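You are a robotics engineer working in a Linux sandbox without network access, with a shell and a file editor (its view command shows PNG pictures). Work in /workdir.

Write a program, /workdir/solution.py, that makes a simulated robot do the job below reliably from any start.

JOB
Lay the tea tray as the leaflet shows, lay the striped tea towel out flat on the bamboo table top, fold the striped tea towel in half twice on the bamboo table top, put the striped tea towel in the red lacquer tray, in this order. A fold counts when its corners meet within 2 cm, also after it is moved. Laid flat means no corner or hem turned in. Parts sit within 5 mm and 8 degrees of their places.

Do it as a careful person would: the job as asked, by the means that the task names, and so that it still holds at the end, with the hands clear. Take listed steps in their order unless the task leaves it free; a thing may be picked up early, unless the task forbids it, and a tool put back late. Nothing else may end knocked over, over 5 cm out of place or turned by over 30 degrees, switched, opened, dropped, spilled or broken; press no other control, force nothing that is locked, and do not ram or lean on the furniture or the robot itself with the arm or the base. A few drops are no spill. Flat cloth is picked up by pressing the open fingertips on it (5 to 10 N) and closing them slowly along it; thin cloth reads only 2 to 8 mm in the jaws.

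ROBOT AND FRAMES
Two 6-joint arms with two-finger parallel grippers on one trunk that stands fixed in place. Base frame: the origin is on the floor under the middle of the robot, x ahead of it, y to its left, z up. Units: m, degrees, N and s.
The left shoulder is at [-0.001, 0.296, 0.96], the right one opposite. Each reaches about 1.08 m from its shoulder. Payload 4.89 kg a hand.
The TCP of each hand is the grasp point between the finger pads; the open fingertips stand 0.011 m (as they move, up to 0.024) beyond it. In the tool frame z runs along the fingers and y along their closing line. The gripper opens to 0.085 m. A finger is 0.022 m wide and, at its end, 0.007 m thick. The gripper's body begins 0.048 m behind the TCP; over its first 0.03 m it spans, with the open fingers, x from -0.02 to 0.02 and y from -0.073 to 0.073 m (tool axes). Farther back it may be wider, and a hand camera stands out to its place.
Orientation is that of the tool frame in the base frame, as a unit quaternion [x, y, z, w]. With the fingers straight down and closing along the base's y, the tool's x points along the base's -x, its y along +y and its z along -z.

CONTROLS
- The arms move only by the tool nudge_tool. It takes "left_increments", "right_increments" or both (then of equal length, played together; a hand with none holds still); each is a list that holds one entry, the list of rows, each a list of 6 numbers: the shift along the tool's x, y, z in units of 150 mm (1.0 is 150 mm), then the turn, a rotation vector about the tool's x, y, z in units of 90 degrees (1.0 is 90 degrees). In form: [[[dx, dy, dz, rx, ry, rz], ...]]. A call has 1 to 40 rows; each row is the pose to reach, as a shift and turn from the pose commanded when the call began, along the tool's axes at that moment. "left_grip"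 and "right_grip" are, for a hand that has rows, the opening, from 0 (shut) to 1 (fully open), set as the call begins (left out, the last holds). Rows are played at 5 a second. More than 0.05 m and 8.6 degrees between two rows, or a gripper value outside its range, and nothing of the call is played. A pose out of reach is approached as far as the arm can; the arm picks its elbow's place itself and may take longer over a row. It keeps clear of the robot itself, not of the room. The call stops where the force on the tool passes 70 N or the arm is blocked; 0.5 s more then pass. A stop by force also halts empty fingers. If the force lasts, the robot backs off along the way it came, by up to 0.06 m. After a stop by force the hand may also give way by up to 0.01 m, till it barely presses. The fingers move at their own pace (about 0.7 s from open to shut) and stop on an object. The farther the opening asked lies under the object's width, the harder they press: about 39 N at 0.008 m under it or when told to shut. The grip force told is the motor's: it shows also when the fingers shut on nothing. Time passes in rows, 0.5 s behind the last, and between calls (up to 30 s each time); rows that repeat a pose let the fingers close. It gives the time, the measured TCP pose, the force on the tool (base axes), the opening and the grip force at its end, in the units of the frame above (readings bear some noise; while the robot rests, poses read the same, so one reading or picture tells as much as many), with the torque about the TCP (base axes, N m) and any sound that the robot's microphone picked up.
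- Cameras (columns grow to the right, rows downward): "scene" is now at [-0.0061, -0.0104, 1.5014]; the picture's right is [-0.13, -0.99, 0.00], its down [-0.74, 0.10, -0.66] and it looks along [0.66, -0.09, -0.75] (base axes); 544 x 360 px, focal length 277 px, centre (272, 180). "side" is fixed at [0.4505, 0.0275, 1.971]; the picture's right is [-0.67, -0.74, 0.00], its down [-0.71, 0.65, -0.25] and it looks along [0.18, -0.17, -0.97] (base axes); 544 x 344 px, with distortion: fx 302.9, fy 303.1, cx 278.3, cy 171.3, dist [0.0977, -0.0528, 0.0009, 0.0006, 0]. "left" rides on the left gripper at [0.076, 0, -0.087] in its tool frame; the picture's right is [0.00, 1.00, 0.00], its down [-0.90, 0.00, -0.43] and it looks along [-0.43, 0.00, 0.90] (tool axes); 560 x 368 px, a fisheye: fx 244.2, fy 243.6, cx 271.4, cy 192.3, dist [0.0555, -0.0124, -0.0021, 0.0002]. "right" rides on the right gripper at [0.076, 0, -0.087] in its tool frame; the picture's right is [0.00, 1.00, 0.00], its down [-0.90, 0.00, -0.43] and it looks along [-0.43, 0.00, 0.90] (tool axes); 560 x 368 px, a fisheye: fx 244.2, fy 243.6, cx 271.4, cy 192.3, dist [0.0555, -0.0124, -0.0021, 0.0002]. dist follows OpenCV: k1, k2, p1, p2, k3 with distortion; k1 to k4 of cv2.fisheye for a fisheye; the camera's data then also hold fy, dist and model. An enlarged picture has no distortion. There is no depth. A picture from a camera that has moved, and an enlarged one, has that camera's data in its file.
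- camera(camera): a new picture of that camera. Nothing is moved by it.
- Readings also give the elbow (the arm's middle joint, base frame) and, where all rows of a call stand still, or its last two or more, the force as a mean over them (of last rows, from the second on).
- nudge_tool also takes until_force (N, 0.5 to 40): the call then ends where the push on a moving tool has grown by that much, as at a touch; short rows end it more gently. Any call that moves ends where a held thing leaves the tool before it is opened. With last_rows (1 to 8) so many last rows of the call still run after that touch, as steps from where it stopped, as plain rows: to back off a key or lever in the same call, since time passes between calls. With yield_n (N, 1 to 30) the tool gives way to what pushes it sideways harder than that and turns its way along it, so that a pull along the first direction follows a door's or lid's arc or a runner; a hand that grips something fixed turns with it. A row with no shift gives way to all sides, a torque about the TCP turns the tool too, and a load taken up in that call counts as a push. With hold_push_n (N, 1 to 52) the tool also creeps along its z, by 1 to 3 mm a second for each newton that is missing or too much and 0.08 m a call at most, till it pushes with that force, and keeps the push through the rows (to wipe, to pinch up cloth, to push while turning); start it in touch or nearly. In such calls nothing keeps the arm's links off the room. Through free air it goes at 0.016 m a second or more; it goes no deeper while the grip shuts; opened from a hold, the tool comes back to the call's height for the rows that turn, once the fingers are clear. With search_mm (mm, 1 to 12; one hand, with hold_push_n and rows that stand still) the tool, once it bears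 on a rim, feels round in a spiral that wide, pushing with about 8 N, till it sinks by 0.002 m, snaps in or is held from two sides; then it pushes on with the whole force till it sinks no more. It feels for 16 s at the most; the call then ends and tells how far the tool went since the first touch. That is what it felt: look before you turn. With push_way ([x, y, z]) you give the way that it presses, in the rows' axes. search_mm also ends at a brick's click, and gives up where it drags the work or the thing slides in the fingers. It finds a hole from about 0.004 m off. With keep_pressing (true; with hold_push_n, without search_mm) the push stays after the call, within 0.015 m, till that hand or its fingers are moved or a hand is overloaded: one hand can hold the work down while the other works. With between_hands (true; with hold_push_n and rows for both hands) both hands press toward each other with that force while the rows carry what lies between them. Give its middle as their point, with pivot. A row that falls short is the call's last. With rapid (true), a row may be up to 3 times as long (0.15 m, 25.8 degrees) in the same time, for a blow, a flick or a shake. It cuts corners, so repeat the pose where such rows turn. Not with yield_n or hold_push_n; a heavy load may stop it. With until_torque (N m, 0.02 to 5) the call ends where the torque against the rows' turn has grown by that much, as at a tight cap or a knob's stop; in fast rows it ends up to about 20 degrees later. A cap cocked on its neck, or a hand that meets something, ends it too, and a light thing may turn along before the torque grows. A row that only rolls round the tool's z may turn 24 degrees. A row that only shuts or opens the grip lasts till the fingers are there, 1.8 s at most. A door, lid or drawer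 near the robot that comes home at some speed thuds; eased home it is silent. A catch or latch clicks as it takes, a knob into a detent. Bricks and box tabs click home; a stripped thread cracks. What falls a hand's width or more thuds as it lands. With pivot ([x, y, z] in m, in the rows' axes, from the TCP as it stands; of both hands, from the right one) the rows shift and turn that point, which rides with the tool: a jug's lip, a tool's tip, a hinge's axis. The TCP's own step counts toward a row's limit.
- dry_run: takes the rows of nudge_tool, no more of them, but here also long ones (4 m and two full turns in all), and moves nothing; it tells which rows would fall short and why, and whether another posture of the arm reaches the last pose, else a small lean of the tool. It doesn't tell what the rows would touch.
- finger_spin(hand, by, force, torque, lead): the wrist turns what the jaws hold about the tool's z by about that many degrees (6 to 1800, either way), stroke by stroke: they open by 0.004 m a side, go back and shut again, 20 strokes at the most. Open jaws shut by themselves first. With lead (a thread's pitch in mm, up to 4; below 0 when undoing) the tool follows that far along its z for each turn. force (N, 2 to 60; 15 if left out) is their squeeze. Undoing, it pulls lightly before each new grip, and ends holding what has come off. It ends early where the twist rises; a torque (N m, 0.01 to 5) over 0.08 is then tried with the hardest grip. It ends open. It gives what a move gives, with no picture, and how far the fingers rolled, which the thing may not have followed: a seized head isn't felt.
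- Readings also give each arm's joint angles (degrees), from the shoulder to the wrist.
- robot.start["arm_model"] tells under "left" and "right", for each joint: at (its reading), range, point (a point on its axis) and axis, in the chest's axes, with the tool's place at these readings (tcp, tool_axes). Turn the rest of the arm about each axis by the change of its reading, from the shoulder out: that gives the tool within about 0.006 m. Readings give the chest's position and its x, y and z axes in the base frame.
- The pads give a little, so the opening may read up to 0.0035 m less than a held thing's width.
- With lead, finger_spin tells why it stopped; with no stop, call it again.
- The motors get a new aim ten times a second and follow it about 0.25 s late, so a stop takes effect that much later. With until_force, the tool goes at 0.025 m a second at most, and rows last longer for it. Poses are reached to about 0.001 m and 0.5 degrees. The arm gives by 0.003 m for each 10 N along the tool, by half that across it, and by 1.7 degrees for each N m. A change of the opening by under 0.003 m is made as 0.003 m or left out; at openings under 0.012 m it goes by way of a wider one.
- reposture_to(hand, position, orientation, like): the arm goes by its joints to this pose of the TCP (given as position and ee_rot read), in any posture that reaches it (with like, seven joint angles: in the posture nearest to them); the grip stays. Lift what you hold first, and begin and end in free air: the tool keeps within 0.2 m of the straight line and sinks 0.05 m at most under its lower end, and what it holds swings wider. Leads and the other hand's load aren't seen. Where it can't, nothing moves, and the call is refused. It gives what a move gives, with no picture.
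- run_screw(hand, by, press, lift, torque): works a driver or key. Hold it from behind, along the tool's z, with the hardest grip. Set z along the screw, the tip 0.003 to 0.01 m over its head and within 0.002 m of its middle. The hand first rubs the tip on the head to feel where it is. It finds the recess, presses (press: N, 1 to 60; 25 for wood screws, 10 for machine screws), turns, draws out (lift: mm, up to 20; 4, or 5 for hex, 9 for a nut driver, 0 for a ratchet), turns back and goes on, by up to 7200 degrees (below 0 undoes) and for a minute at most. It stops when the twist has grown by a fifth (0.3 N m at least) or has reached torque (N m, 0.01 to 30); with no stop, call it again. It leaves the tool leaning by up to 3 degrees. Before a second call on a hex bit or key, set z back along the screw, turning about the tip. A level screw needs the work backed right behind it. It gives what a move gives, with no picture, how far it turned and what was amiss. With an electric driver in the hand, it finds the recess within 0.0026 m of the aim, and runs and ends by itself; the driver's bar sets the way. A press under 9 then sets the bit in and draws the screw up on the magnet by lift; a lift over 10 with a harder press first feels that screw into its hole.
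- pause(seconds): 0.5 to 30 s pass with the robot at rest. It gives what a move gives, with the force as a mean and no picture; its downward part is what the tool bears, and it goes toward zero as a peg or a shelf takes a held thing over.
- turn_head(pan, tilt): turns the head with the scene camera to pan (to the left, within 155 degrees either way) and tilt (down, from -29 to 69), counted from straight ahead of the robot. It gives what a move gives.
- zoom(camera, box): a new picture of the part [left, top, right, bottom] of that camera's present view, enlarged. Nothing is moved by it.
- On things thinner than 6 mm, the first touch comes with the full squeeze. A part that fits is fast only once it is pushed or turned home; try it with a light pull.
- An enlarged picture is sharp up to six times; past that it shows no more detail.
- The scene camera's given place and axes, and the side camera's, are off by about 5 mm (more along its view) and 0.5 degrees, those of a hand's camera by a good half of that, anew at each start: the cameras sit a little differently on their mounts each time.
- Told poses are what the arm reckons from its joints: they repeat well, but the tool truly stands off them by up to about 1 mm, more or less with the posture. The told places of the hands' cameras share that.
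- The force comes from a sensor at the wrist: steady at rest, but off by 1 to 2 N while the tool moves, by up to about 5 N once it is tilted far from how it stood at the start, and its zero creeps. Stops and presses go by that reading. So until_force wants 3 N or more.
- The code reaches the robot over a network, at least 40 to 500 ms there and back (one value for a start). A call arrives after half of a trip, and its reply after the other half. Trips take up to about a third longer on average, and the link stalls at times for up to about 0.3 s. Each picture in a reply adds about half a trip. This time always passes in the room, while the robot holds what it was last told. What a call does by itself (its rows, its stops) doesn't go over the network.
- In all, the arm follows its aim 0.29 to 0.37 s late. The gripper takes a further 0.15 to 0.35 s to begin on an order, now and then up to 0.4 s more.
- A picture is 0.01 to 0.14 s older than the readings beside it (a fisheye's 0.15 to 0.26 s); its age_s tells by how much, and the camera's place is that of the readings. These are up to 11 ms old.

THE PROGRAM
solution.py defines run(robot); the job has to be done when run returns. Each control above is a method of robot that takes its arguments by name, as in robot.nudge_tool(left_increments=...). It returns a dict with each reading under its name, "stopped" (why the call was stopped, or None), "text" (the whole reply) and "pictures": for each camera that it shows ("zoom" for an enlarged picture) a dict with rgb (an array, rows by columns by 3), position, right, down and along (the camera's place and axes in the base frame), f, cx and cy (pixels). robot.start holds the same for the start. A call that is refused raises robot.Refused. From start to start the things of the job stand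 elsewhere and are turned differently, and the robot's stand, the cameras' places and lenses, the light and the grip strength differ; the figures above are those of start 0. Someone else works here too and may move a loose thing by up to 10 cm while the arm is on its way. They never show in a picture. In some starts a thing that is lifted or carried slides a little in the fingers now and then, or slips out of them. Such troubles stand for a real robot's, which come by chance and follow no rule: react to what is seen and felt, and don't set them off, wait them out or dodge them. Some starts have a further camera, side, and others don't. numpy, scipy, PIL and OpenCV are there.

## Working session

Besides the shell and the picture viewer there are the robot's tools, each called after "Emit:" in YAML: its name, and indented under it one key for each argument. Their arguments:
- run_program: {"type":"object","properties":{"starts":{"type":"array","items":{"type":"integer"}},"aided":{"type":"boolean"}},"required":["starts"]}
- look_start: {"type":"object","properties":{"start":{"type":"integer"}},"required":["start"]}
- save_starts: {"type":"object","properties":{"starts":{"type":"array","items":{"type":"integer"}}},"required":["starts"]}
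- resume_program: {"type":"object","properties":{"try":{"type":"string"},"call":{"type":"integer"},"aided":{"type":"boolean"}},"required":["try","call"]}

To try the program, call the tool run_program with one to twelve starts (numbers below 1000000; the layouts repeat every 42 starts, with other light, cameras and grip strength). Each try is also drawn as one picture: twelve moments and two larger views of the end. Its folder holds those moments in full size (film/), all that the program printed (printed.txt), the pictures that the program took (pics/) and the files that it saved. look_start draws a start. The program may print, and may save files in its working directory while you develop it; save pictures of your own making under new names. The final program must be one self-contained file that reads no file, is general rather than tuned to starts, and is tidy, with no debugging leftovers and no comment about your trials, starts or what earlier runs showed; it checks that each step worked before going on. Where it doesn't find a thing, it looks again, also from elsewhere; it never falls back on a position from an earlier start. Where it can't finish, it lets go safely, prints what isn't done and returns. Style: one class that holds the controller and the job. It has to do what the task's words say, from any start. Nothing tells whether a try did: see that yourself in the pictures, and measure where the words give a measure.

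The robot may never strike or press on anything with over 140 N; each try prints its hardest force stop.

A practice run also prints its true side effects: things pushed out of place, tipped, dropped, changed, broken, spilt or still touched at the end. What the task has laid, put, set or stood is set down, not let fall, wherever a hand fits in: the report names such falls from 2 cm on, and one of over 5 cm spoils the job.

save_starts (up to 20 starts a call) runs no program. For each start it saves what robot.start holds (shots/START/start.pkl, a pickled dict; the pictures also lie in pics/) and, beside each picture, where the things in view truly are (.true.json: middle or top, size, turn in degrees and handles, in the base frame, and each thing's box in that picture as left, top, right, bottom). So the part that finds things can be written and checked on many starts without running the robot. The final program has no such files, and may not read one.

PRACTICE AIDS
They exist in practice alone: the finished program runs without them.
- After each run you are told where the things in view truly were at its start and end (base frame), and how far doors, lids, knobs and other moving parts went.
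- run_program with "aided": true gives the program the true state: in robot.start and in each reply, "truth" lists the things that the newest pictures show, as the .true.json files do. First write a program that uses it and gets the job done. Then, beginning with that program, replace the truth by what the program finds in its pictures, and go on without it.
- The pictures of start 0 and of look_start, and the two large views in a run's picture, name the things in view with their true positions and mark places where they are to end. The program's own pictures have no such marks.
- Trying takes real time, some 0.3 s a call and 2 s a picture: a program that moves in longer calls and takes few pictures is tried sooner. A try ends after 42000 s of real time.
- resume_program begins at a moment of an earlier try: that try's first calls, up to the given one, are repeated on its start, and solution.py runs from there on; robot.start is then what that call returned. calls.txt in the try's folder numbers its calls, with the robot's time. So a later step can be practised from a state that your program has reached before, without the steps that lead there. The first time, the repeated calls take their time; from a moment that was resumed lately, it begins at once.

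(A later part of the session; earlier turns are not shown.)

```bash
cd /workdir && sed -n 412,450p src/60_cloth.py; cat src/90_run.py; cat src/30_clothvision.py; cat src/20_vision.py
```

```text
            raise RuntimeError("the towel came to lie untidily in the tray")

    # ---------------------------------------------------------------- the job

    def put_towel_away(self):
        for attempt in range(6):
            try:
                self.find_lane()
                if attempt:
                    self.shake_out(self.survey())
                return self.put_in_tray(self.second_fold(self.first_fold(self.spread_towel())))
            except RuntimeError as trouble:
                print(f"Beginning the towel anew: {trouble}.")
                self.put_towel_down()
        raise RuntimeError("the towel would not stay neatly folded")

    def work(self):
        """Does the steps in their order; where one can't be finished, lets go and says what isn't done."""
        steps = (("finding the table and the tea tray", self.find_workplace, self.put_part_down),
                 ("laying the tea tray", self.lay_tea_tray, self.put_part_down),
                 ("spreading and folding the towel into the red tray", self.put_towel_away, self.put_towel_down),
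                 ("seeing that the tea tray is still laid", self.lay_tea_tray, self.put_part_down))
        troubles = (RuntimeError, self.robot.Refused)
        for number, (_, step, let_go) in enumerate(steps):
            try:
                step()
            except troubles as trouble:
                print(f"Stopped, as {trouble}. Not done: {'; '.join(name for name, _, _ in steps[number:])}.")
                with contextlib.suppress(*troubles):
                    let_go()
                break
        for hand in HANDS if self.tray is not None else ():
            with contextlib.suppress(*troubles):
                self.rest(hand)


def run(robot):
    TeaJob(robot).work()


def towel_view(pic, centre, half, front, height=0.002):
    """The table from above: its points, and which of them are towel, teal cloth, and in view."""
    points = grid(centre, half, VIEW_STEP, TABLE + height)
    tone, seen = sample(pic, points)
    made = materials(tone)
    teal = grown(grown(made["teal"] & seen & (tone[..., 0] < 0.75), -1), 1)
    green, blue = hues(tone)
    other = (green > 0.08) & (blue > 0.19) & (blue + green > 0.29) & seen & (points[..., 0] > front)
    cloth = grown(grown(teal | other & grown(teal, 11), 2), -2)
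    cloth = grown(grown(ndimage.binary_fill_holes(cloth), -1), 1)
    return {"points": points, "towel": largest(cloth, teal), "teal": teal, "seen": seen}


def covered(view):
    """The area that the towel covers, as a share of its whole."""
    return view["towel"].sum() * VIEW_STEP ** 2 / TOWEL.prod()


def outline(view):
    """The towel's outline in even steps, anticlockwise, and where it is the towel's own edge."""
    contours, _ = cv2.findContours(view["towel"].astype(np.uint8), cv2.RETR_EXTERNAL, cv2.CHAIN_APPROX_NONE)
    if not contours or len(contours[0]) < 60:
        return np.zeros((0, 2)), np.zeros(0, bool)
    j, i = contours[0][:, 0].T
    line = ndimage.gaussian_filter1d(view["points"][i, j, :2], 1.0, axis=0, mode="wrap")
    own = ndimage.binary_erosion(view["seen"], iterations=3)[i, j]
    along = vec(0, np.cumsum(norm(np.diff(line, axis=0))))
    even = np.arange(0, along[-1], VIEW_STEP)
    return np.stack([np.interp(even, along, c) for c in line.T], 1), np.interp(even, along, own) > 0.5


def stripe_heading(view, centre, radius):
    """Which way the stripes run about a point."""
    inside = grown(view["towel"], -3) & (norm(view["points"][..., :2] - centre[:2]) < radius)
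    gx, gy = np.gradient(cv2.GaussianBlur(view["teal"].astype(np.float32), (0, 0), 1.5))
    return np.angle(((gx + 1j * gy) ** 2)[inside].sum(), deg=True) / 2 + 90


def find_tips(view):
    """The points of the outline as (tip, inward way, flaw); a true corner lying flat has a flaw under 1.
    The tip is where the hems meet, even if the cloth is curled there."""
    line, own = outline(view)
    before, after = (np.roll(line, k, axis=0) - line for k in (22, -22))
    angles = (heading(before.T) - heading(after.T)) % 360
    tips, steps = [], np.arange(12, 32)
    for i in np.flatnonzero((angles < 135) & (angles == ndimage.minimum_filter1d(angles, 31, mode="wrap"))):
        arms = [(i + side * steps) % len(line) for side in (-1, 1)]
        if not own[i] or own[np.hstack(arms)].mean() < 0.7:
            continue
        fits = [np.polyfit(steps, line[arm], 1) for arm in arms]
        (a, p), (b, q) = [(unit(slope), start) for slope, start in fits]
        bent = max(norm(np.vander(steps, 2) @ fit - line[arm]).max() for fit, arm in zip(fits, arms))
        meeting = p + a * np.linalg.lstsq(np.c_[a, -b], q - p, rcond=None)[0][0]
        blunt, inward = norm(meeting - line).min(), unit(a + b)
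        flaws = (abs((heading(a) - heading(b)) % 360 - 90) / 20, bent / 0.003, blunt / 0.015)
        tips.append((meeting if blunt < 0.014 else line[i], inward, norm(flaws)))
    return tips


def end_of(view, line, way):
    """The towel's outermost point in some way, and the way from there into the cloth."""
    tip = line[np.argmax(line @ way)]
    cloth = view["points"][view["towel"]][:, :2]
    return tip, unit(cloth[norm(cloth - tip) < 0.05].mean(0) - tip)


def short_edges(view):
    """The short edges that lie in the open, the clearest first; no stripe crosses the cloth beside them.
    For each: the hand for its corner, the corner, the ways along it and into the cloth, and its other end."""
    (line, _), edges = outline(view), []
    for tip, middle, flaw in find_tips(view):
        for hand in HANDS:
            along, inward = towards(heading(middle) + 45 * SIDE[hand] * np.array([1, -1]))
            strip = tip + np.arange(0.01, 0.15, VIEW_STEP)[:, None, None] * along + np.outer((0.022, 0.03), inward)
            cells = np.moveaxis((strip - view["points"][0, 0, :2]) / VIEW_STEP, -1, 0)
            plain = VIEW_STEP * np.cumprod(ndimage.map_coordinates(view["teal"], cells, order=0).all(1)).sum()
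            beside = (np.abs((line - tip) @ inward) < 0.07) & (norm(line - tip) < TOWEL[1] + 0.02)
            end = end_of(view, line[beside], along - 0.3 * inward)
            lacking = abs(norm(end[0] - tip) - TOWEL[1])
            if flaw < 2 and plain > 0.07 and lacking < 0.08:
                edges.append((flaw + 20 * lacking - 10 * plain, hand, tip, along, inward, end))
    return [edge[1:] for edge in sorted(edges, key=lambda edge: edge[0])]


def lies_open(view):
    """Whether most of the towel is spread, with its stripes running across the table's depth."""
    middle = view["points"][view["towel"]].mean(0)
    return covered(view) > 0.65 and abs(wrap(stripe_heading(view, middle, 0.12) - 90, 180)) < 30


def edge_ends(view, way):
    """For each hand, its corner of the edge that faces that way: (tip, way along the hem, way inward)."""
    (line, _), tips, ends = outline(view), find_tips(view), {}
    turn = wrap(stripe_heading(view, line.mean(0), 0.12) - 90, 180)
    for hand in HANDS:
        outward = towards(heading(way + SIDE[hand] * Y) + turn)
        end = line[np.argmax(line @ outward)]
        near = [t for t in tips if norm(t[0] - end) < 0.025 and t[1] @ outward < -0.9]
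        tip, inward, _ = min(near + [(end, -outward, 3.0)], key=lambda t: t[2])
        ends[hand] = (tip, *towards(heading(inward) + 45 * SIDE[hand] * way[0] * np.array([1, -1])))
    return ends


def fit_sheet(view):
    """The four corners of the towel as it lies (near right, far right, far left, near left), and the
    largest distance between its outline and the straight sides."""
    line, own = outline(view)
    if len(line) == 0 or own.mean() < 0.9:
        return None
    box = cv2.boxPoints(cv2.minAreaRect(line.astype(np.float32))).astype(float)
    corners = box[np.argsort(heading((box - box.mean(0)).T))]
    for _ in range(2):
        sides = []
        nearest = side_distances(line, corners).argmin(0)
        for k in range(4):
            if np.sum(nearest == k) < 10:
                return None
            sides.append(cv2.fitLine(1000 * line[nearest == k], cv2.DIST_HUBER, 0, 0.01, 0.001).reshape(2, 2))
        corners = np.array([p + a * np.linalg.lstsq(np.c_[a, -b], q - p, rcond=None)[0][0]
                            for (a, p), (b, q) in zip(np.roll(sides, 1, axis=0), sides)]) / 1000
    return corners, side_distances(line, corners).min(0).max()


def lies_as(view, size, tolerance):
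    """The towel's corners if it covers a neat rectangle of that size (along x, along y), else None."""
    corners, uneven = fit_sheet(view) or (np.zeros((4, 2)), np.inf)
    sides = norm(np.roll(corners, -1, axis=0) - corners)
    return corners if uneven < tolerance and np.abs(sides - np.tile(size, 2)).max() < tolerance else None


def curled_corners(view, sheet):
    """The numbers of the corners that the cloth doesn't fill."""
    line, _ = outline(view)
    return [k for k, corner in enumerate(sheet) if norm(line - corner).min() > 0.0072]


def side_distances(points, corners):
    sides = (np.roll(corners, -1, axis=0) - corners)[:, None]
    offsets = points - corners[:, None]
    share = np.clip((offsets * sides).sum(-1) / (sides ** 2).sum(-1), 0, 1)
    return norm(offsets - share[..., None] * sides)


def find_red_tray(pic, centre):
    """The red tray's middle and the heading of its length, or None."""
    points = grid(centre, 0.35, VIEW_STEP, TABLE + RED_RIM)
    tone, seen = sample(pic, points)
    red = largest(grown(grown(grown(materials(tone)["red"] & seen, 3), -6), 3))
    if red.sum() < 0.5 * RED_TRAY.prod() / VIEW_STEP ** 2:
        return None
    middle, size, angle = cv2.minAreaRect(points[red][:, :2].astype(np.float32))
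    if np.abs(np.sort(size)[::-1] - RED_TRAY).max() > 0.015:
        return None
    return np.array(middle), wrap(angle + 90 * (size[0] < size[1]), 180)


def project(pic, points):
    """Pixels at which a picture shows points of the base frame."""
    d = np.asarray(points, float) - pic["position"]
    x, y, z = d @ pic["right"], d @ pic["down"], d @ pic["along"]
    if pic.get("model") == "fisheye":
        r = np.maximum(np.hypot(x, y), 1e-9)
        t = np.minimum(np.arctan2(r, z), 1.5)
        scale = t * (1 + sum(k * t ** (2 * i + 2) for i, k in enumerate(pic["dist"]))) / r
    else:
        scale = 1 / np.maximum(z, 1e-3)
    return np.stack([pic["cx"] + pic["f"] * x * scale,
                     pic["cy"] + pic.get("fy", pic["f"]) * y * scale], -1) - 0.5


def finger_blocks(opening):
    """The fingers and the palm as convex blocks of points, in the tool's axes."""
    sections = finger_sections(opening)
    blocks = [[(a * (x + 0.001), side * y, z + 0.002) for z, x, y0, y1 in pair
               for a in (-1, 1) for y in (y0 - 0.003, y1 + 0.004)]
              for side in (-1, 1) for pair in zip(sections, sections[1:])]
    blocks.append([(x, y, z) for x in (-0.032, 0.034) for y in (-0.04, 0.04) for z in (-0.056, -0.08)])
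    return np.array(blocks)


def unhidden(pic, blocks):
    """Mask of the pixels that show the room and not one of the convex blocks."""
    mask = np.ones(pic["rgb"].shape[:2], np.uint8)
    if pic.get("model") == "fisheye":
        mask = cv2.circle(mask * 0, (int(pic["cx"]), int(pic["cy"])), int(1.08 * pic["f"]), 1, -1)
    for block in blocks:
        pixels = np.clip(project(pic, block), -1e4, 1e4)
        cv2.fillConvexPoly(mask, cv2.convexHull(pixels.astype(np.int32)), 0)
    return mask


def wood_colour(rgb, mask):
    """The bamboo's colour in a picture: the reference for all other colours in it."""
    c = rgb[::3, ::3][mask[::3, ::3] > 0].astype(np.float32) + 1
    r, g, b = c.T
    wood = (r > 70) & (g / r > 0.6) & (g / r < 0.95) & (b / g < 0.8)
    return np.median(c[wood] if wood.sum() > 50 else c, axis=0)


def sample(pic, points):
    """Colours (as multiples of the bamboo's) at a 2-D array of points, and which of them are in view."""
    uv = np.clip(project(pic, points), -1e4, 1e4).astype(np.float32)
    seen = cv2.remap(pic["mask"], uv, None, cv2.INTER_NEAREST) > 0
    return cv2.remap(pic["tone"], uv, None, cv2.INTER_LINEAR, borderMode=cv2.BORDER_REPLICATE), seen


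def grid(centre, half, step, z):
    """A level grid of points; its first index runs along x, its second along y."""
    hx, hy = (np.round(np.broadcast_to(half, 2) / step)).astype(int)
    x, y = np.mgrid[-hx:hx + 1, -hy:hy + 1] * step
    return np.stack([x + centre[0], y + centre[1], np.full(x.shape, z)], -1)


def remounted(pic, mount):
    """The picture with its camera shifted (m) and turned (rad) in the camera's own axes."""
    C = np.stack([pic["right"], pic["down"], pic["along"]], 1)
    right, below, along = (C @ cv2.Rodrigues(mount[3:])[0]).T
    return {**pic, "position": pic["position"] + C @ mount[:3], "right": right, "down": below, "along": along}


def hues(tone):
    """How much greener than red, and how much bluer than green, a colour is than the bamboo."""
    light = np.log(tone + 0.02)
    return light[..., 1] - light[..., 0], light[..., 2] - light[..., 1]


def clay_share(tone):
    green, blue = hues(tone)
    return np.clip((0.5 * blue - green) / 0.22, 0, 1)


def materials(tone):
    green, blue = hues(tone)
    return {"wood": (np.abs(green) < 0.09) & (blue + green < 0.22) & (blue < 0.16),
            "pale": (green > 0.09) & (green < 0.3) & (blue + green > 0.26),
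            "teal": (green > 0.31) & (blue > 0.2),
            "clay": (0.5 * blue - green > 0.12) & (green < -0.04),
            "red": green < -0.2}


def disc(radius):
    n = int(np.ceil(radius))
    return (np.hypot(*np.mgrid[-n:n + 1, -n:n + 1]) <= radius).astype(np.uint8)


def grown(mask, radius):
    change = cv2.dilate if radius > 0 else cv2.erode
    return change(mask.astype(np.uint8), disc(abs(radius))) > 0


def largest(mask, weight=None):
    """The connected part of a mask with the most pixels, or the most weight."""
    labels, count = ndimage.label(mask)
    sums = np.bincount(labels[mask if weight is None else mask & weight], minlength=count + 1)
    return (labels == sums.argmax()) & mask


def round_spots(mask, points, radius, least, allowed=True):
    """Middles of the round patches of that radius in a mask, the clearest first."""
    step = points[1, 0, 0] - points[0, 0, 0]
    kernels = [disc(r / step).astype(np.float32) for r in (0.9 * radius, radius + 0.004, radius + 0.011)]
    inner, near, far = (cv2.filter2D(mask.astype(np.float32), -1, k) for k in kernels)
    score = (inner / kernels[0].sum() - 0.8 * (far - near) / (kernels[2].sum() - kernels[1].sum())) * allowed
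    spots = []
    while score.max() > least:
        spots.append(points.reshape(-1, 3)[score.argmax()])
        score[norm(points - spots[-1]) < 1.7 * radius] = 0
    return spots


def fit_ring(pic, guess, radius, shade, reach=0.012):
    """Finds a level ring across which shade(colour) rises outward: its middle and its radius, or None."""
    step = 0.0005
    points = grid(guess, radius + reach + 0.003, step, guess[2])
    tone, seen = sample(pic, points)
    slopes = np.array(np.gradient(cv2.GaussianBlur(shade(tone), (0, 0), 1.2))) * seen
    slopes /= np.hypot(*slopes) + np.percentile(np.hypot(*slopes), 90) + 1e-6
    n = int(radius / step) + 5
    way = np.mgrid[-n:n + 1, -n:n + 1] * step / radius
    band = np.exp(-((np.hypot(*way) - 1) * radius / 0.0008) ** 2)
    votes = sum(cv2.filter2D(s, -1, w * band) for s, w in zip(slopes, way))
    centre = points.reshape(-1, 3)[np.argmax(np.where(norm(points - guess) < reach, votes, -np.inf))]

    rays, radii = towards(np.arange(0, 360, 3)), radius + np.arange(-0.003, 0.003, 0.0001)
    tone, seen = sample(pic, centre + radii[:, None] * np.c_[rays, np.zeros(len(rays))][:, None])
    rise = ndimage.gaussian_filter(shade(tone), (0.7, 3), order=(0, 1), mode=("wrap", "nearest"))
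    usable = seen.all(1) & (rise.max(1) > 0.25 * np.percentile(rise.max(1), 80))
    if usable.mean() < 0.35:
        return None
    A, found = np.c_[rays, np.ones(len(rays))][usable], radii[rise.argmax(1)][usable]
    fit = vec(0, 0, np.median(found))
    for width in (0.001, 0.0006, 0.0004, 0.0003, 0.0003):
        weight = 1 / (1 + ((found - A @ fit) / width) ** 2)
        fit = np.linalg.lstsq(A * weight[:, None], found * weight, rcond=None)[0]
    if np.sum(np.abs(found - A @ fit) < 0.0005) < max(0.3 * len(rays), 0.55 * seen.all(1).sum()):
        return None
    return centre + vec(fit[:2], 0), fit[2]
```

```bash
cd /workdir && cat src/50_tea.py
```

```text
    # ---------------------------------------------------------------- the workplace

    def off_wall(self, hand, p, opening=OPEN):
        """The pose, moved away from the wall if it lies too near it."""
        for _ in range(3):
            room = self.wall_room(hand, p, opening)
            if room is None or room > WALL_MARGIN / 2:
                break
            p = p + vec(0, WALL_MARGIN - room, 0, 0, 0, 0)
        return p

    def route(self, hand, target, height=TRAVEL):
        """A way for an empty hand: up to a safe height, across, and down."""
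        ends = [vec(p[:2], max(p[2], height), p[3:]) for p in (self.at(hand), target)]
        across = [self.off_wall(hand, p, self.opening(hand)) for p in np.linspace(*ends, 7)[1:-1]]
        return [ends[0], *across, ends[1], target]

    def travel(self, targets, height=TRAVEL, **how):
        stopped = self.move({h: self.route(h, p, height) for h, p in targets.items()}, hold=1, **how)
        if stopped:
            raise RuntimeError(f"a hand was stopped on its way ({stopped})")

    def find_workplace(self):
        """Finds the table's edges, the leaflet and the tea tray, and how the right camera sits."""
        self.travel({"left": LEFT_REST, "right": pose((0.6, -0.3, 1.1))})
        for x, y in ((0.6, -0.3), (0.5, -0.3), (0.7, -0.3), (0.55, -0.2)):
            self.travel({"right": self.leaned("right", vec(x, y, 1.1))})
            self.front, self.wall = find_table(self.look("right"))
            if self.front is not None and self.wall is not None:
                break
        else:
            raise RuntimeError("the table's edges were not found")
        for attempt in range(4):
            pic = self.overview(attempt)
            tray = find_tea_tray(pic)
            views = [] if tray is None else [self.view_tray(tray, yaw) for yaw in (-75, 0, 75)]
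            fitted = views and fit_mount(views, tray)
            if fitted:
                self.mount["right"], self.tray = fitted
                pic = remounted(pic, self.mount["right"])
                self.front, self.wall = (old if new is None else new
                                         for old, new in zip((self.front, self.wall), find_table(pic)))
                self.back = find_leaflet(pic, self.tray[0] + TRAY_HALF[1])
                return
        raise RuntimeError("the tea tray was not found")

    def view_tray(self, tray, yaw):
        spot = on_tray(tray, (0.015, 0), TRAY_TOP)[0]
        self.travel({"right": self.leaned("right", spot + vec(0.03 * towards(yaw), 0.15), yaw)}, grip=OPEN)
        return self.look("right", spot, 0.12)

    def overview(self, attempt=0):
        """A picture of the table's right half, each further attempt from another place."""
        offset = ((0, 0), (-0.04, 0.12), (0.04, -0.05), (0, 0.25))[attempt % 4]
        self.travel({"right": self.leaned("right", vec(vec(self.front + 0.2, self.wall + 0.26) + offset, 1.07))},
                    grip=OPEN)
        return self.look("right")

    def sightings(self, pic):
        return find_parts(pic, vec(self.front, self.back - 0.02, self.wall, self.wall + 0.9))

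    def loose_parts(self, pic):
        """The parts that aren't seated, each with its foot on the table, on the tray or in a recess."""
        parts = []
        for kind, foot in self.sightings(pic):
            sunk = raised(pic, foot, RECESS_FLOOR)
            if norm(on_tray(self.tray, RECESSES, RECESS_FLOOR) - sunk).min() < 0.006:
                foot = sunk
            elif self.over_tea_tray(sunk):
                foot = raised(pic, foot, TRAY_TOP)
            if all(norm((foot - seat)[:2]) > 0.02 for seat in self.seated.values()):
                parts.append((kind, foot))
        return parts

    def over_tea_tray(self, points):
        return (np.abs((points[..., :2] - self.tray[:2]) @ rot(Z, self.tray[2])[:2, :2]) < TRAY_HALF).all(-1)

    def fixtures(self, loose=()):
        """How high the tea tray, the leaflet, the seated parts and some loose ones stand."""
        points = map_points()
        layers = [TRAY_TOP * self.over_tea_tray(points), np.clip(2 * (points[..., 0] - self.back), 0, 0.3)]
        for kind, foot in [*loose, *((PLACES[slot][0], foot) for slot, foot in self.seated.items())]:
            top = foot[2] - TABLE + PARTS[kind]["height"]
            layers.append(top * (norm(points[..., :2] - foot[:2]) < PARTS[kind]["radius"]))
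        for middle, radius in teapot_limbs(self.seated[0], self.tray[2]) if 0 in self.seated else []:
            layers.append((middle[2] + radius - TABLE) * (norm(points[..., :2] - middle[:2]) < radius))
        return TABLE + np.max(layers, axis=0)

    def height_map(self, pic, without):
        """How high things stand on the table, leaving out the part whose foot is given."""
        points = map_points()
        tone, seen = sample(pic, points)
        made = materials(tone)
        teal = grown(made["teal"] & seen & (points[..., 0] > self.front), -1)
        cloth = grown(teal, 6) & ~made["wood"]
        heap = cloth * np.minimum(0.015 + MAP_STEP * ndimage.distance_transform_edt(cloth), 0.08)
        lacquer = 0.02 * grown(grown(made["red"] & seen, -16), 18)
        loose = [part for part in self.loose_parts(pic) if norm(part[1][:2] - without[:2]) > 0.02]
        return np.maximum(self.fixtures(loose), TABLE + np.maximum(heap, lacquer))

    # ---------------------------------------------------------------- the tea tray

    def lay_tea_tray(self):
        """Brings each part to its place, again and again till it is seen to sit there."""
        misses = 0
        for _ in range(30):
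            wide = self.overview(misses // 2)
            rough = find_tea_tray(wide, self.sightings(wide), self.tray)
            astray = len(self.seated) == len(PLACES) and self.loose_parts(wide)
            if misses or astray or rough is None or tray_shift(rough, self.tray) > 0.009:
                self.inspect_tray(self.tray if rough is None else rough)
            slot = min(set(range(len(PLACES))) - set(self.seated), default=None)
            if slot is None:
                return
            misses = 0 if self.set_part(slot, wide, misses) else misses + 1
            if misses > 8:
                break
        raise RuntimeError(f"the {PLACES[slot][0]} could not be set in its place")

    def set_part(self, slot, wide, attempt):
        try:
            found = self.locate(slot, wide, attempt)
            return found and self.transfer(slot, *found) and self.sits(slot)
        except RuntimeError as trouble:
            print(f"Taking the {PLACES[slot][0]} anew: {trouble}.")
            self.put_part_down()
            return False

    def put_part_down(self):
        """Lowers whatever the right hand holds till it stands, and lets go."""
        if self.now["right_gripper_force"] > 5:
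            self.go("right", self.shifted("right", -0.2 * Z), speed=0.025, until_force=3.5)
            self.set_grip(["right"], self.opening("right") + GRIP_PLAY, hold=3)

    def inspect_tray(self, rough):
        """Measures anew where the tea tray stands, and which parts sit in their places on it."""
        pics = [self.view_tray(rough, yaw) for yaw in (-20, 60)]
        marks, recesses = {}, {}
        for pic in pics:
            recesses.update(find_recesses(pic, rough))
            for slot, (kind, recess, _) in enumerate(PLACES):
                foot = measure_part(pic, kind, place_of(rough, slot), 0.008)
                if foot is not None:
                    marks[recess] = foot
        marks = recesses if len(recesses) > 1 else {**marks, **recesses}
        if len(marks) > 1 and tray_shift(fit_tray(rough, marks), self.tray) > (0.001 if marks is recesses else 0.004):
            self.tray = fit_tray(rough, marks)
        self.seated = {}
        for slot in range(len(PLACES)):
            any(self.sits(slot, pic) for pic in pics)

    def place(self, slot):
        return self.seated[0] + LID_SEAT * Z if slot == 1 and 0 in self.seated else place_of(self.tray, slot)

    def locate(self, slot, wide, attempt):
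        """A loose part for a place: its foot, its spout's heading if it has one, and the things round it."""
        kind = PLACES[slot][0]
        wanted = sum(k == kind and s not in self.seated for s, (k, _, _) in enumerate(PLACES))
        loose = [foot for k, foot in self.loose_parts(wide) if k == kind][:wanted + attempt]
        for rough in sorted(loose, key=lambda foot: norm(foot[:2] - self.tray[:2])) + [self.place(slot)]:
            spot = vec(rough[0] + 0.02, max(rough[1], self.wall + 0.12), TRAVEL)
            self.travel({"right": self.leaned("right", spot)}, grip=OPEN)
            near = self.look("right", rough + 0.02 * Z, 0.1)
            foot = measure_part(near, kind, rough, 0.02)
            if foot is not None:
                heights = self.height_map(wide, foot)
                return foot, self.spout_heading(near, foot) if kind == "teapot" else None, heights
        return None

    def spout_heading(self, pic, foot):
        """Where spout and handle look too much alike, a view from their side tells them apart."""
        spout, lead = find_spout([pic], foot)
        if lead < 40:
            yaw = wrap(spout + 90, 180)
            spot = vec(foot[:2] - 0.04 * towards(yaw), TRAVEL)
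            self.travel({"right": self.leaned("right", np.maximum(spot, (0, self.wall + 0.13, 0)), yaw)})
            spout, _ = find_spout([pic, self.look("right", foot + 0.03 * Z, 0.1)], foot)
        return spout

    def sits(self, slot, pic=None):
        """Tells whether a part is seen in its place, and notes it."""
        kind, place = PLACES[slot][0], self.place(slot)
        pic = pic or self.look("right", place + 0.02 * Z, 0.08)
        foot, play = measure_part(pic, kind, place, 0.008), max(PARTS[kind]["play"], 0.0036)
        if foot is None and kind == "teapot":
            lid, play = find_knob(pic, place + LID_SEAT * Z, 0.01), 2 * play
            foot = None if lid is None else lid - LID_SEAT * Z
        if foot is None or norm(foot - place) > play:
            return False
        if kind == "teapot" and abs(wrap(find_spout([pic], foot)[0] - self.tray[2], 180)) > 5.5:
            return False
        self.seated[slot] = foot
        return True

    def plan_transfer(self, kind, foot, spout, heights, place, turn):
        """The poses in which to take and to set down a part; turn None leaves its heading free."""
        opening = PARTS[kind]["grip"][0] + GRIP_PLAY
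        yaws = range(-165, 166, 15) if spout is None else [
            wrap(spout + side + off) for side in (0, 180) for off in range(-40, 41, 10)]
        for margin, higher in ((0.010, 0), (0.005, 0), (0.005, 0.012 * (kind != "lid")), (0.0025, 0)):
            ground, plans = widened(heights, margin), []

            def fits(p):
                hull = p[:3] + hand_hull(opening) @ axes(p).T
                return ((hull[:, 2] > map_height(ground, hull) + 0.001).all()
                        and self.possible("right", p, opening, min(WALL_MARGIN, 2 * margin)))

            for tilt in range(-55, 31, 5):
                takes = [p for p in (hold_pose(kind, foot, yaw, tilt, higher) for yaw in yaws) if fits(p)]
                if turn is None:
                    sets = [p for p in (hold_pose(kind, place, yaw, tilt, higher) for yaw in yaws) if takes and fits(p)]
                    pairs = [(a, b) for a in takes for b in sets]
                else:
                    pairs = [(a, hold_pose(kind, place, wrap(a[3] + turn), tilt, higher)) for a in takes]
                    pairs = [(a, b) for a, b in pairs if fits(b)]
                for a, b in pairs:
                    askew = 0 if spout is None else abs(wrap(a[3] - spout, 180))
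                    cost = abs(tilt + 5) + max(tilt, 0) + abs(a[3] - b[3]) / 8 + abs(a[3] - 30) / 15 + askew / 3
                    plans.append((cost, a, b))
            if plans:
                return min(plans, key=lambda plan: plan[0])[1:]
        return None

    def plan_stopover(self, kind, foot, spout, heights, turn):
        """A free spot away from the wall where a part can be set down and taken anew, with the poses for it."""
        spots = grid((self.front + 0.17, self.wall + 0.35), (0.12, 0.24), 0.015, TABLE).reshape(-1, 3)
        for room in (0.085, 0.07):
            free = spots[map_height(widened(heights, room), spots) < TABLE + 0.002]
            cost = norm(free - foot) + 3 * np.maximum(self.wall + 0.22 - free[:, 1], 0)
            for spot in free[np.argsort(cost)[:6:2]]:
                for share in (1, 0.7, 0.4) if turn else (1,):
                    plan = self.plan_transfer(kind, foot, spout, heights, spot, turn and turn * share)
                    if plan:
                        return spot, plan
        raise RuntimeError(f"the {kind} stands where the hand can't take it")

    def transfer(self, slot, foot, spout, heights):
        """Moves a part toward its place; tells whether it was set down there."""
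        kind, place = PLACES[slot][0], self.place(slot)
        width = PARTS[kind]["grip"][0]
        turn = None if spout is None else wrap(self.tray[2] - spout)
        goal, plan = place, self.plan_transfer(kind, foot, spout, heights, place, turn)
        if plan is None:
            goal, plan = self.plan_stopover(kind, foot, spout, heights, turn)
        take, put = plan
        done = (self.take_part(kind, foot, take)
                and self.carry_part(kind, take[:3] - foot, put, goal, heights)
                and self.set_part_down(kind, put[:3] - goal, goal))
        self.set_grip(["right"], width + GRIP_PLAY)
        self.go("right", self.shifted("right", 0.03 * Z), self.shifted("right", (0, 0.003, 0.08)), speed=0.1, hold=1)
        return done and goal is place

    def take_part(self, kind, foot, take):
        width = PARTS[kind]["grip"][0]
        self.travel({"right": above(take, 0.055)}, grip=width + GRIP_PLAY)
        exact = measure_part(self.look("right", foot + PARTS[kind]["ring"][1] * Z, 0.05), kind, foot, 0.008)
        if exact is None:
            return False
        take = take + vec(exact - foot, 0, 0, 0)
        self.go("right", above(take, PARTS[kind]["height"] - PARTS[kind]["low"] + 0.005), speed=0.1)
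        if self.go("right", take, speed=0.025, until_force=5):
            return False
        self.set_grip(["right"], width - 0.011, hold=4)
        return self.holds(kind)

    def holds(self, kind):
        return abs(self.opening("right") + 0.0015 - PARTS[kind]["grip"][0]) < 0.006

    def carry_part(self, kind, reach, put, goal, heights):
        """Carries the held part upright to just above its goal, low and round what is in the way."""
        start, width = self.at("right"), PARTS[kind]["grip"][0]
        origin = start[:3] - reach
        under_part, under_hand = widened(heights, PARTS[kind]["radius"] + 0.012), widened(heights, 0.012)
        under_limbs = widened(heights, 0.07) - 0.012 if kind == "teapot" else under_part
        turns = np.linspace(0, put[3] - start[3], 31)
        bends = grid((origin + goal) / 2, 0.12, 0.03, TABLE).reshape(-1, 3)
        bends = np.maximum(bends, (self.front + 0.04, min(origin[1], goal[1]), 0))
        tracks = [np.vstack([np.linspace(origin, b, 16), np.linspace(b, goal, 16)[1:]]) for b in bends]
        track = min(tracks, key=lambda t: norm(np.diff(t[:, :2], axis=0)) @ (1 + 100 * (map_height(under_part, t[1:]) - TABLE)))
        path = []
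        for spot, turn in zip(track, turns):
            R = rot(Z, turn)
            p = pose(vec(spot[:2], TABLE) + R @ reach, start[3] + turn, R[:2, :2] @ start[4:])
            p = self.off_wall("right", p, width)
            hull, spot = p[:3] + hand_hull(width) @ axes(p).T, p[:3] - R @ reach
            p[2] += 0.012 + max(map_height(under_part, spot) - TABLE, map_height(under_limbs, spot) - TABLE,
                                (map_height(under_hand, hull) - hull[:, 2]).max())
            path.append(p)
        path = np.array(path)
        along = vec(0, np.cumsum(norm(np.diff(path[:, :2], axis=0))))
        path[:, 2] = (path[:, 2] - np.abs(along - along[:, None])).max(1)
        stopped = self.go("right", vec(start[:2], path[0, 2], start[3:]), *path, above(put, HOVER), speed=0.055, hold=1)
        return not stopped and self.holds(kind)

    def set_part_down(self, kind, reach, goal):
        """Sees whether the part has slid in the fingers, and lowers it till it is felt to sink into its seat."""
        foot = self.at("right")[:3] - reach
        if kind != "lid":
            seen = measure_part(self.look("right", foot + PARTS[kind]["ring"][1] * Z, 0.06), kind, foot, held=True)
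            if seen is not None and norm(seen - foot) > 0.005:
                foot = seen
        seated = self.shifted("right", goal - foot)
        for side in (0, 1, -1, 0) if goal[2] > TABLE else (0,):
            aim = seated + vec(side * PARTS[kind]["play"] * towards(seated[3]), 0, 0, 0, 0)
            over = max(self.at("right")[2], aim[2] + 0.012)
            self.go("right", *(vec(p[:2], over, p[3:]) for p in (self.at("right"), aim)), speed=0.03, hold=1)
            self.go("right", above(aim, -0.03), speed=0.007, until_force=3.5)
            if not self.holds(kind) or self.at("right")[2] < aim[2] + 0.002:
                break
        return self.holds(kind)
```

```bash
cd /workdir && cat dev/hooks.py dev/debug.py dev/e9.py dev/e17.py dev/mk.sh dev/ed.py dev/blob.py dev/sum.py dev/lk2.py dev/lg.sh; ls runs | tail -30
```

```text
V={}; LIMIT=4800
trace('take_part','set_part_down','locate','inspect_tray','hang_taut','take_ends','lay_doubled','take_short_edge','take_edge','draw_over_edge','lay_flat','stroke_out','shake_out','put_towel_down','put_in_tray','find_red_tray','lay_tea_tray')
_brief=brief
def brief(v): return 'view' if isinstance(v,dict) and 'towel' in v else _brief(v)
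def carry(s,*a,**k):
    try: TeaJob.carry(s,*a,**k)
    finally: s.snap('carry')
def pinch(s,p,*a,**k):
    n=s.n
    try: TeaJob.pinch(s,p,*a,**k)
    finally: s.log('pinch',brief(p),'retry' if s.n-n>5+5*k.get('layered',0) else '',[s.opening(h) for h in p])
    if 'layered' in k or 'force' in k: peek(s,'pinched',list(p),.06)
def slip_off(s,hands,by):
    peek(s,'laid',hands,.09); TeaJob.slip_off(s,hands,by)
def survey(s,*a):
    old,s.tag=s.tag,'survey'; v=TeaJob.survey(s,*a); s.tag=old; return v
Dev.carry=carry; Dev.pinch=pinch; Dev.survey=survey; Dev.slip_off=slip_off; _lies=lies_as
def lies_as(view,size,tol):
    r=fit_sheet(view); ok=_lies(view,size,tol); S.cloth('check%d'%round(np.log2(TOWEL.prod()/size.prod())))
    S.log('SHEET',ok is not None,r and (np.round(1000*norm(r[0]-np.roll(r[0],-1,0))).tolist(),brief(r[1]),np.round(1000*norm(outline(view)[0]-r[0][:,None]).min(1)).tolist()),'area %.3f'%(view['towel'].sum()*VIEW_STEP**2/size.prod())); checkpoint(S)
    if time.time()-S.t0>LIMIT and size.prod()>.1: raise KeyError('time')
    return ok
def peek(s,tag,hands=('right',),r=.07):
    old,s.tag=s.tag,tag
    for h in hands: s.look(h,s.tip(h),r)
    s.tag=old; s.cloth(tag); s.log('   tips',[np.round(1000*(s.tip(h)-(s.front,s.wall,TABLE))).tolist() for h in HANDS],[s.now[h+'_force'] for h in HANDS])
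def meet(s,tag):
    c=np.array(s.truth['striped tea towel'][0]['own_corners']); d=norm(c[:,None]-c)[np.triu_indices(4,1)]
    s.log('MEET',tag,np.round(1000*d).astype(int).tolist())
def take_by_faces(s,c):
    s.log('JUT',brief({h:v[0]-s.front for h,v in c.items()}))
    try: TeaJob.take_by_faces(s,c)
    finally: peek(s,'faces',HANDS,.06)
Dev.take_by_faces=take_by_faces


import time, pickle, traceback
np.set_printoptions(precision=4, suppress=True, linewidth=200)
class Dev(TeaJob):
    def __init__(s, robot):
        s.t0 = time.time(); s.n = 0; s.truth = {}; s.tag = ''
        s.note(robot.start)
        super().__init__(robot)
    def note(s, r):
        names = {t['name'] for t in r.get('truth', [])}
        for n in names: s.truth[n] = [t for t in r['truth'] if t['name'] == n]
    def call(s, name, **kw):
        r = super().call(name, **kw); s.n += 1; s.note(r)
        if r.get('stopped') and 'as much as was asked' not in r['stopped']: s.log('STOP', r['stopped'])
        for k in r:
            if 'sound' in k or 'heard' in k or 'short' in k: s.log(k, r[k])
        return r
    def log(s, *a): print(f"[{s.n}|{s.now['time_s']:.0f}s|{time.time()-s.t0:.0f}]", *a)
    def look(s, hand, *a, **k): return s.keep(super().look(hand, *a, **k), hand)
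    def look_ahead(self, at, radius):
        """An enlarged picture of a spot from the head's camera."""
        wide = self.first["pictures"]["scene"]
        size = np.array(wide["rgb"].shape[1::-1])
        half = wide["f"] * radius / norm(at - wide["position"])
        middle = np.clip(project(wide, at), half, size - half)
        pic = self.call("zoom", camera="scene", box=[int(v) for v in vec(middle - half, middle + half)])["pictures"]["zoom"]
        ahead = [b for h in HANDS for b in self.arm_blocks(h) if ((b - pic["position"]) @ pic["along"]).min() > 0.02]
        pic["mask"] = unhidden(pic, ahead)
        pic["tone"] = (pic["rgb"].astype(np.float32) + 1) / wood_colour(pic["rgb"], pic["mask"])
        return self.keep(pic,'scene')

    def gap(s):
        B=[np.vstack([arm_balls(s.arm[h],s.joints(h)),np.c_[s.frame(h)[0]+hand_hull(s.opening(h))@s.frame(h)[1].T,np.zeros(len(hand_hull(0)))]]) for h in HANDS]
        return (norm(B[0][:,None,:3]-B[1][None,:,:3])-B[0][:,3:]-B[1][:,3]).min()
    def play(s, rows, grip=None, **o):
        r=super().play(rows,grip,**o)
        for h,p in rows.items():
            e=norm(s.at(h)[:3]-p[-1][:3])
            if e>.008 and not o: s.log('SHORT',h,brief(p[-1]),brief(s.at(h)),[k for k in s.now if 'reach' in k])
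        if s.gap()<.015: s.log('GAP',s.gap())
        return r
    def cloth(s,tag):
        t=s.truth.get('striped tea towel')
        if t: s.log('TOWEL',tag,np.round((np.array(t[0]['own_corners'])-(s.front,s.wall,TABLE))*1000).astype(int).tolist(),t[0]['lies_open'],t[0]['top_z'],[s.opening(h) for h in HANDS])
    def snap(s,tag,z=.82):
        old,s.tag=s.tag,'snap'; s.look_ahead(vec(s.front+.17,s.wall+.5,z),.36); s.tag=old; s.cloth(tag)
    def keep(s, pic, hand):
        d = {k: v for k, v in pic.items() if k not in ('tone','rgb','mask')}
        d.update(png=cv2.imencode('.png',np.dstack([pic['rgb'],pic['mask']]))[1], truth=dict(s.truth), hand=hand, tag=s.tag, now={k:v for k,v in s.now.items() if k not in('pictures','truth')})
        pickle.dump(d, open(f'look{s.n:03d}.pkl', 'wb'))
        return pic

def brief(v):
    if isinstance(v, dict): return 'pic' if 'rgb' in v else {k: brief(x) for k, x in v.items()}
    if isinstance(v, np.ndarray): return v.round(4).tolist() if v.size <= 12 else f'arr{v.shape}'
    if isinstance(v, (list, tuple)): return [brief(x) for x in v[:8]]
    if isinstance(v, (float, np.floating)): return round(float(v), 4)
    if isinstance(v, np.bool_): return bool(v)
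    return v
def trace(*names):
    for name in names:
        def wrapit(name=name):
            f = getattr(TeaJob, name)
            def g(s, *a, **k):
                old, s.tag = s.tag, name
                r = f(s, *a, **k); s.tag = old
                s.log(name, brief(a), '->', brief(r)); return r
            setattr(Dev, name, g)
        wrapit()
def tracef(*names):
    for name in names:
        def wrapit(name=name):
            f = globals()[name]
            def g(*a, **k):
                r = f(*a, **k); print('   ', name, brief(a), '->', brief(r)); return r
            globals()[name] = g
        wrapit()
_logfile = open('log.txt', 'w')
_print = print
def print(*a, **k): _print(*a, **k, file=_logfile, flush=True)

import base64, zlib, types
def checkpoint(s, name=''):
    d = {k: v for k, v in s.__dict__.items() if k not in ('robot', 'first', 'now', 't0')}
    pickle.dump(d, open(f'state{s.n:03d}.pkl', 'wb')); s.log('CHECKPOINT', s.n, name)
def resumed(robot):
    first, state = pickle.loads(zlib.decompress(base64.b64decode(BLOB)))
    s = Dev(types.SimpleNamespace(start=first)); s.robot = robot; s.__dict__.update(state)
    s.call('pause', seconds=0.5)
    return s
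def run(robot):
    global S
    s=S=Dev(robot)
    try:
        s.work(); s.log('END')
    except Exception: print(traceback.format_exc())
def folded(s,size,t=0):
    v=s.survey(); r=lies_as(v,size,.012)
    return fit_sheet(v)[0]
Dev.folded=folded
def run(robot):
    global S
    s=S=resumed(robot)
    try:
        sheet=lies_as(s.survey(),TOWEL,.012)
        s.second_fold(s.first_fold(sheet)); s.log('END')
    except Exception: print(traceback.format_exc())
cd /workdir; cat src/[0-8]*.py dev/debug.py dev/hooks.py $1 > solution.py; python3 -c "import ast;ast.parse(open('solution.py').read())"
def sub(f,a,b,new):
    f='/workdir/src/'+f; s=open(f).read(); i=s.index(a); j=s.index(b,i) if b else len(s); open(f,'w').write(s[:i]+new+s[j:])
def rep(f,a,b):
    f='/workdir/src/'+f; s=open(f).read(); assert s.count(a)==1,(a,s.count(a)); open(f,'w').write(s.replace(a,b))
# usage: blob.py start (statefile | python dict)
import sys,pickle,base64,zlib,numpy as np
st=pickle.load(open(f'/workdir/shots/{sys.argv[1]}/start.pkl','rb'))
for p in st['pictures'].values(): p['rgb']=p['rgb']*0
state=pickle.load(open(sys.argv[2],'rb')) if sys.argv[2].endswith('.pkl') else eval(sys.argv[2])
open('/workdir/solution.py','a').write('\nBLOB=%r\n'%base64.b64encode(zlib.compress(pickle.dumps((st,state)))).decode())
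import glob,re,sys,numpy as np
for d in sorted(glob.glob('/workdir/runs/'+sys.argv[1]+'*'),key=lambda d:(int(d.split('start')[1]),d)):
    L=open(d+'/log.txt').read().splitlines(); row='== '+d.split('start')[-1]+' '+' '.join(l.split('VARIANT')[1] for l in L if 'VARIANT' in l)+[l.split(']')[0] for l in L if l.startswith('[')][-1]+']'
    for l in L:
        n=l[1:].split('|')[0]
        if ' pinch {' in l and 'retry' in l: row+=' R'
        if 'TOWEL check' in l:
            op=float(l.split(']]')[1].split()[0]); c=np.array(eval(l[l.index('[['):l.index(']]')+2])); k=l.split('check')[1][0]
            D=np.sort([np.linalg.norm(c[i]-c[j]) for i in range(4) for j in range(i)])
        if '] hang_taut' in l: t='%.0f'%(100*float(l.split('->')[1]))
        for a,b in (('] lay_doubled','D'),('] draw_over','W'),('] lay_flat','F')):
            if a in l: row+=' '+b+t
        for a,b in (('] stroke_out','stroke'),('] shake_out','shake'),('] SHORT','(short!)'),('] STOP','(stop!)'),('] GAP','(gap!)')):
            if a in l and not row.endswith(b): row+=' '+b
        if 'SHEET' in l:
            ok='+' if 'SHEET True' in l else '-'
            row+={'0':'@%s:%.0f%s'%(n,100*op,ok.strip('-')),'1':' <%s %.0f,%.0f%s>'%(n,*D[:2],ok),'2':' <<%s %.0f%s>>'%(n,D[-1],ok)}[k]
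        if 'anew' in l or 'Stopped' in l: row+=' !'+l.split(':')[1][:40]+'\n     '
    print(row,'|',[l for l in L if l][-1][-20:])
# usage: lk2.py cols width run:lo-hi ...
exec(open('/workdir/dev/util.py').read())
a=sys.argv; w=int(a[2]); L=[]
for spec in a[3:]:
    r,g=spec.split(':'); lo,hi=map(int,(g.split('-')*2)[:2])
    L+=[lookpic(f) for f in sorted(glob.glob(f'/workdir/runs/{r.replace("_","_start")}/look*.pkl')) if lo<=int(f.split('look')[-1][:-4])<=hi]
im=lambda p:cv2.resize(p['rgb'],(w,w*p['rgb'].shape[0]//p['rgb'].shape[1]),interpolation=cv2.INTER_AREA)
montage([im(p) for p in L],'view/m.jpg',int(a[1]),1,[p['file'].split('start')[-1][:-4].replace('look','')+' '+p['tag'] for p in L])
# lg.sh run lo hi : compact log
awk -F'[[|]' -v a=$2 -v b=${3:-9999} '!/^\[/ || ($2>=a && $2<=b)' /workdir/runs/$1/log.txt | grep -v CHECKPOINT | sed 's/\.0\([],]\)/\1/g; s/, / /g; s/|[0-9]*s|[0-9]*\]/]/' | cut -c1-${4:-200}
025_start1
025_start13
025_start17
025_start21
025_start3
025_start4
025_start5
025_start6
025_start7
025_start8
025_start9
026_start4
027_start4
028_start4
029_start4
030_start4
031_start4
032_start21
033_start10
033_start11
033_start12
033_start14
033_start15
033_start18
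033_start2
033_start21
033_start24
033_start29
033_start31
033_start6
```

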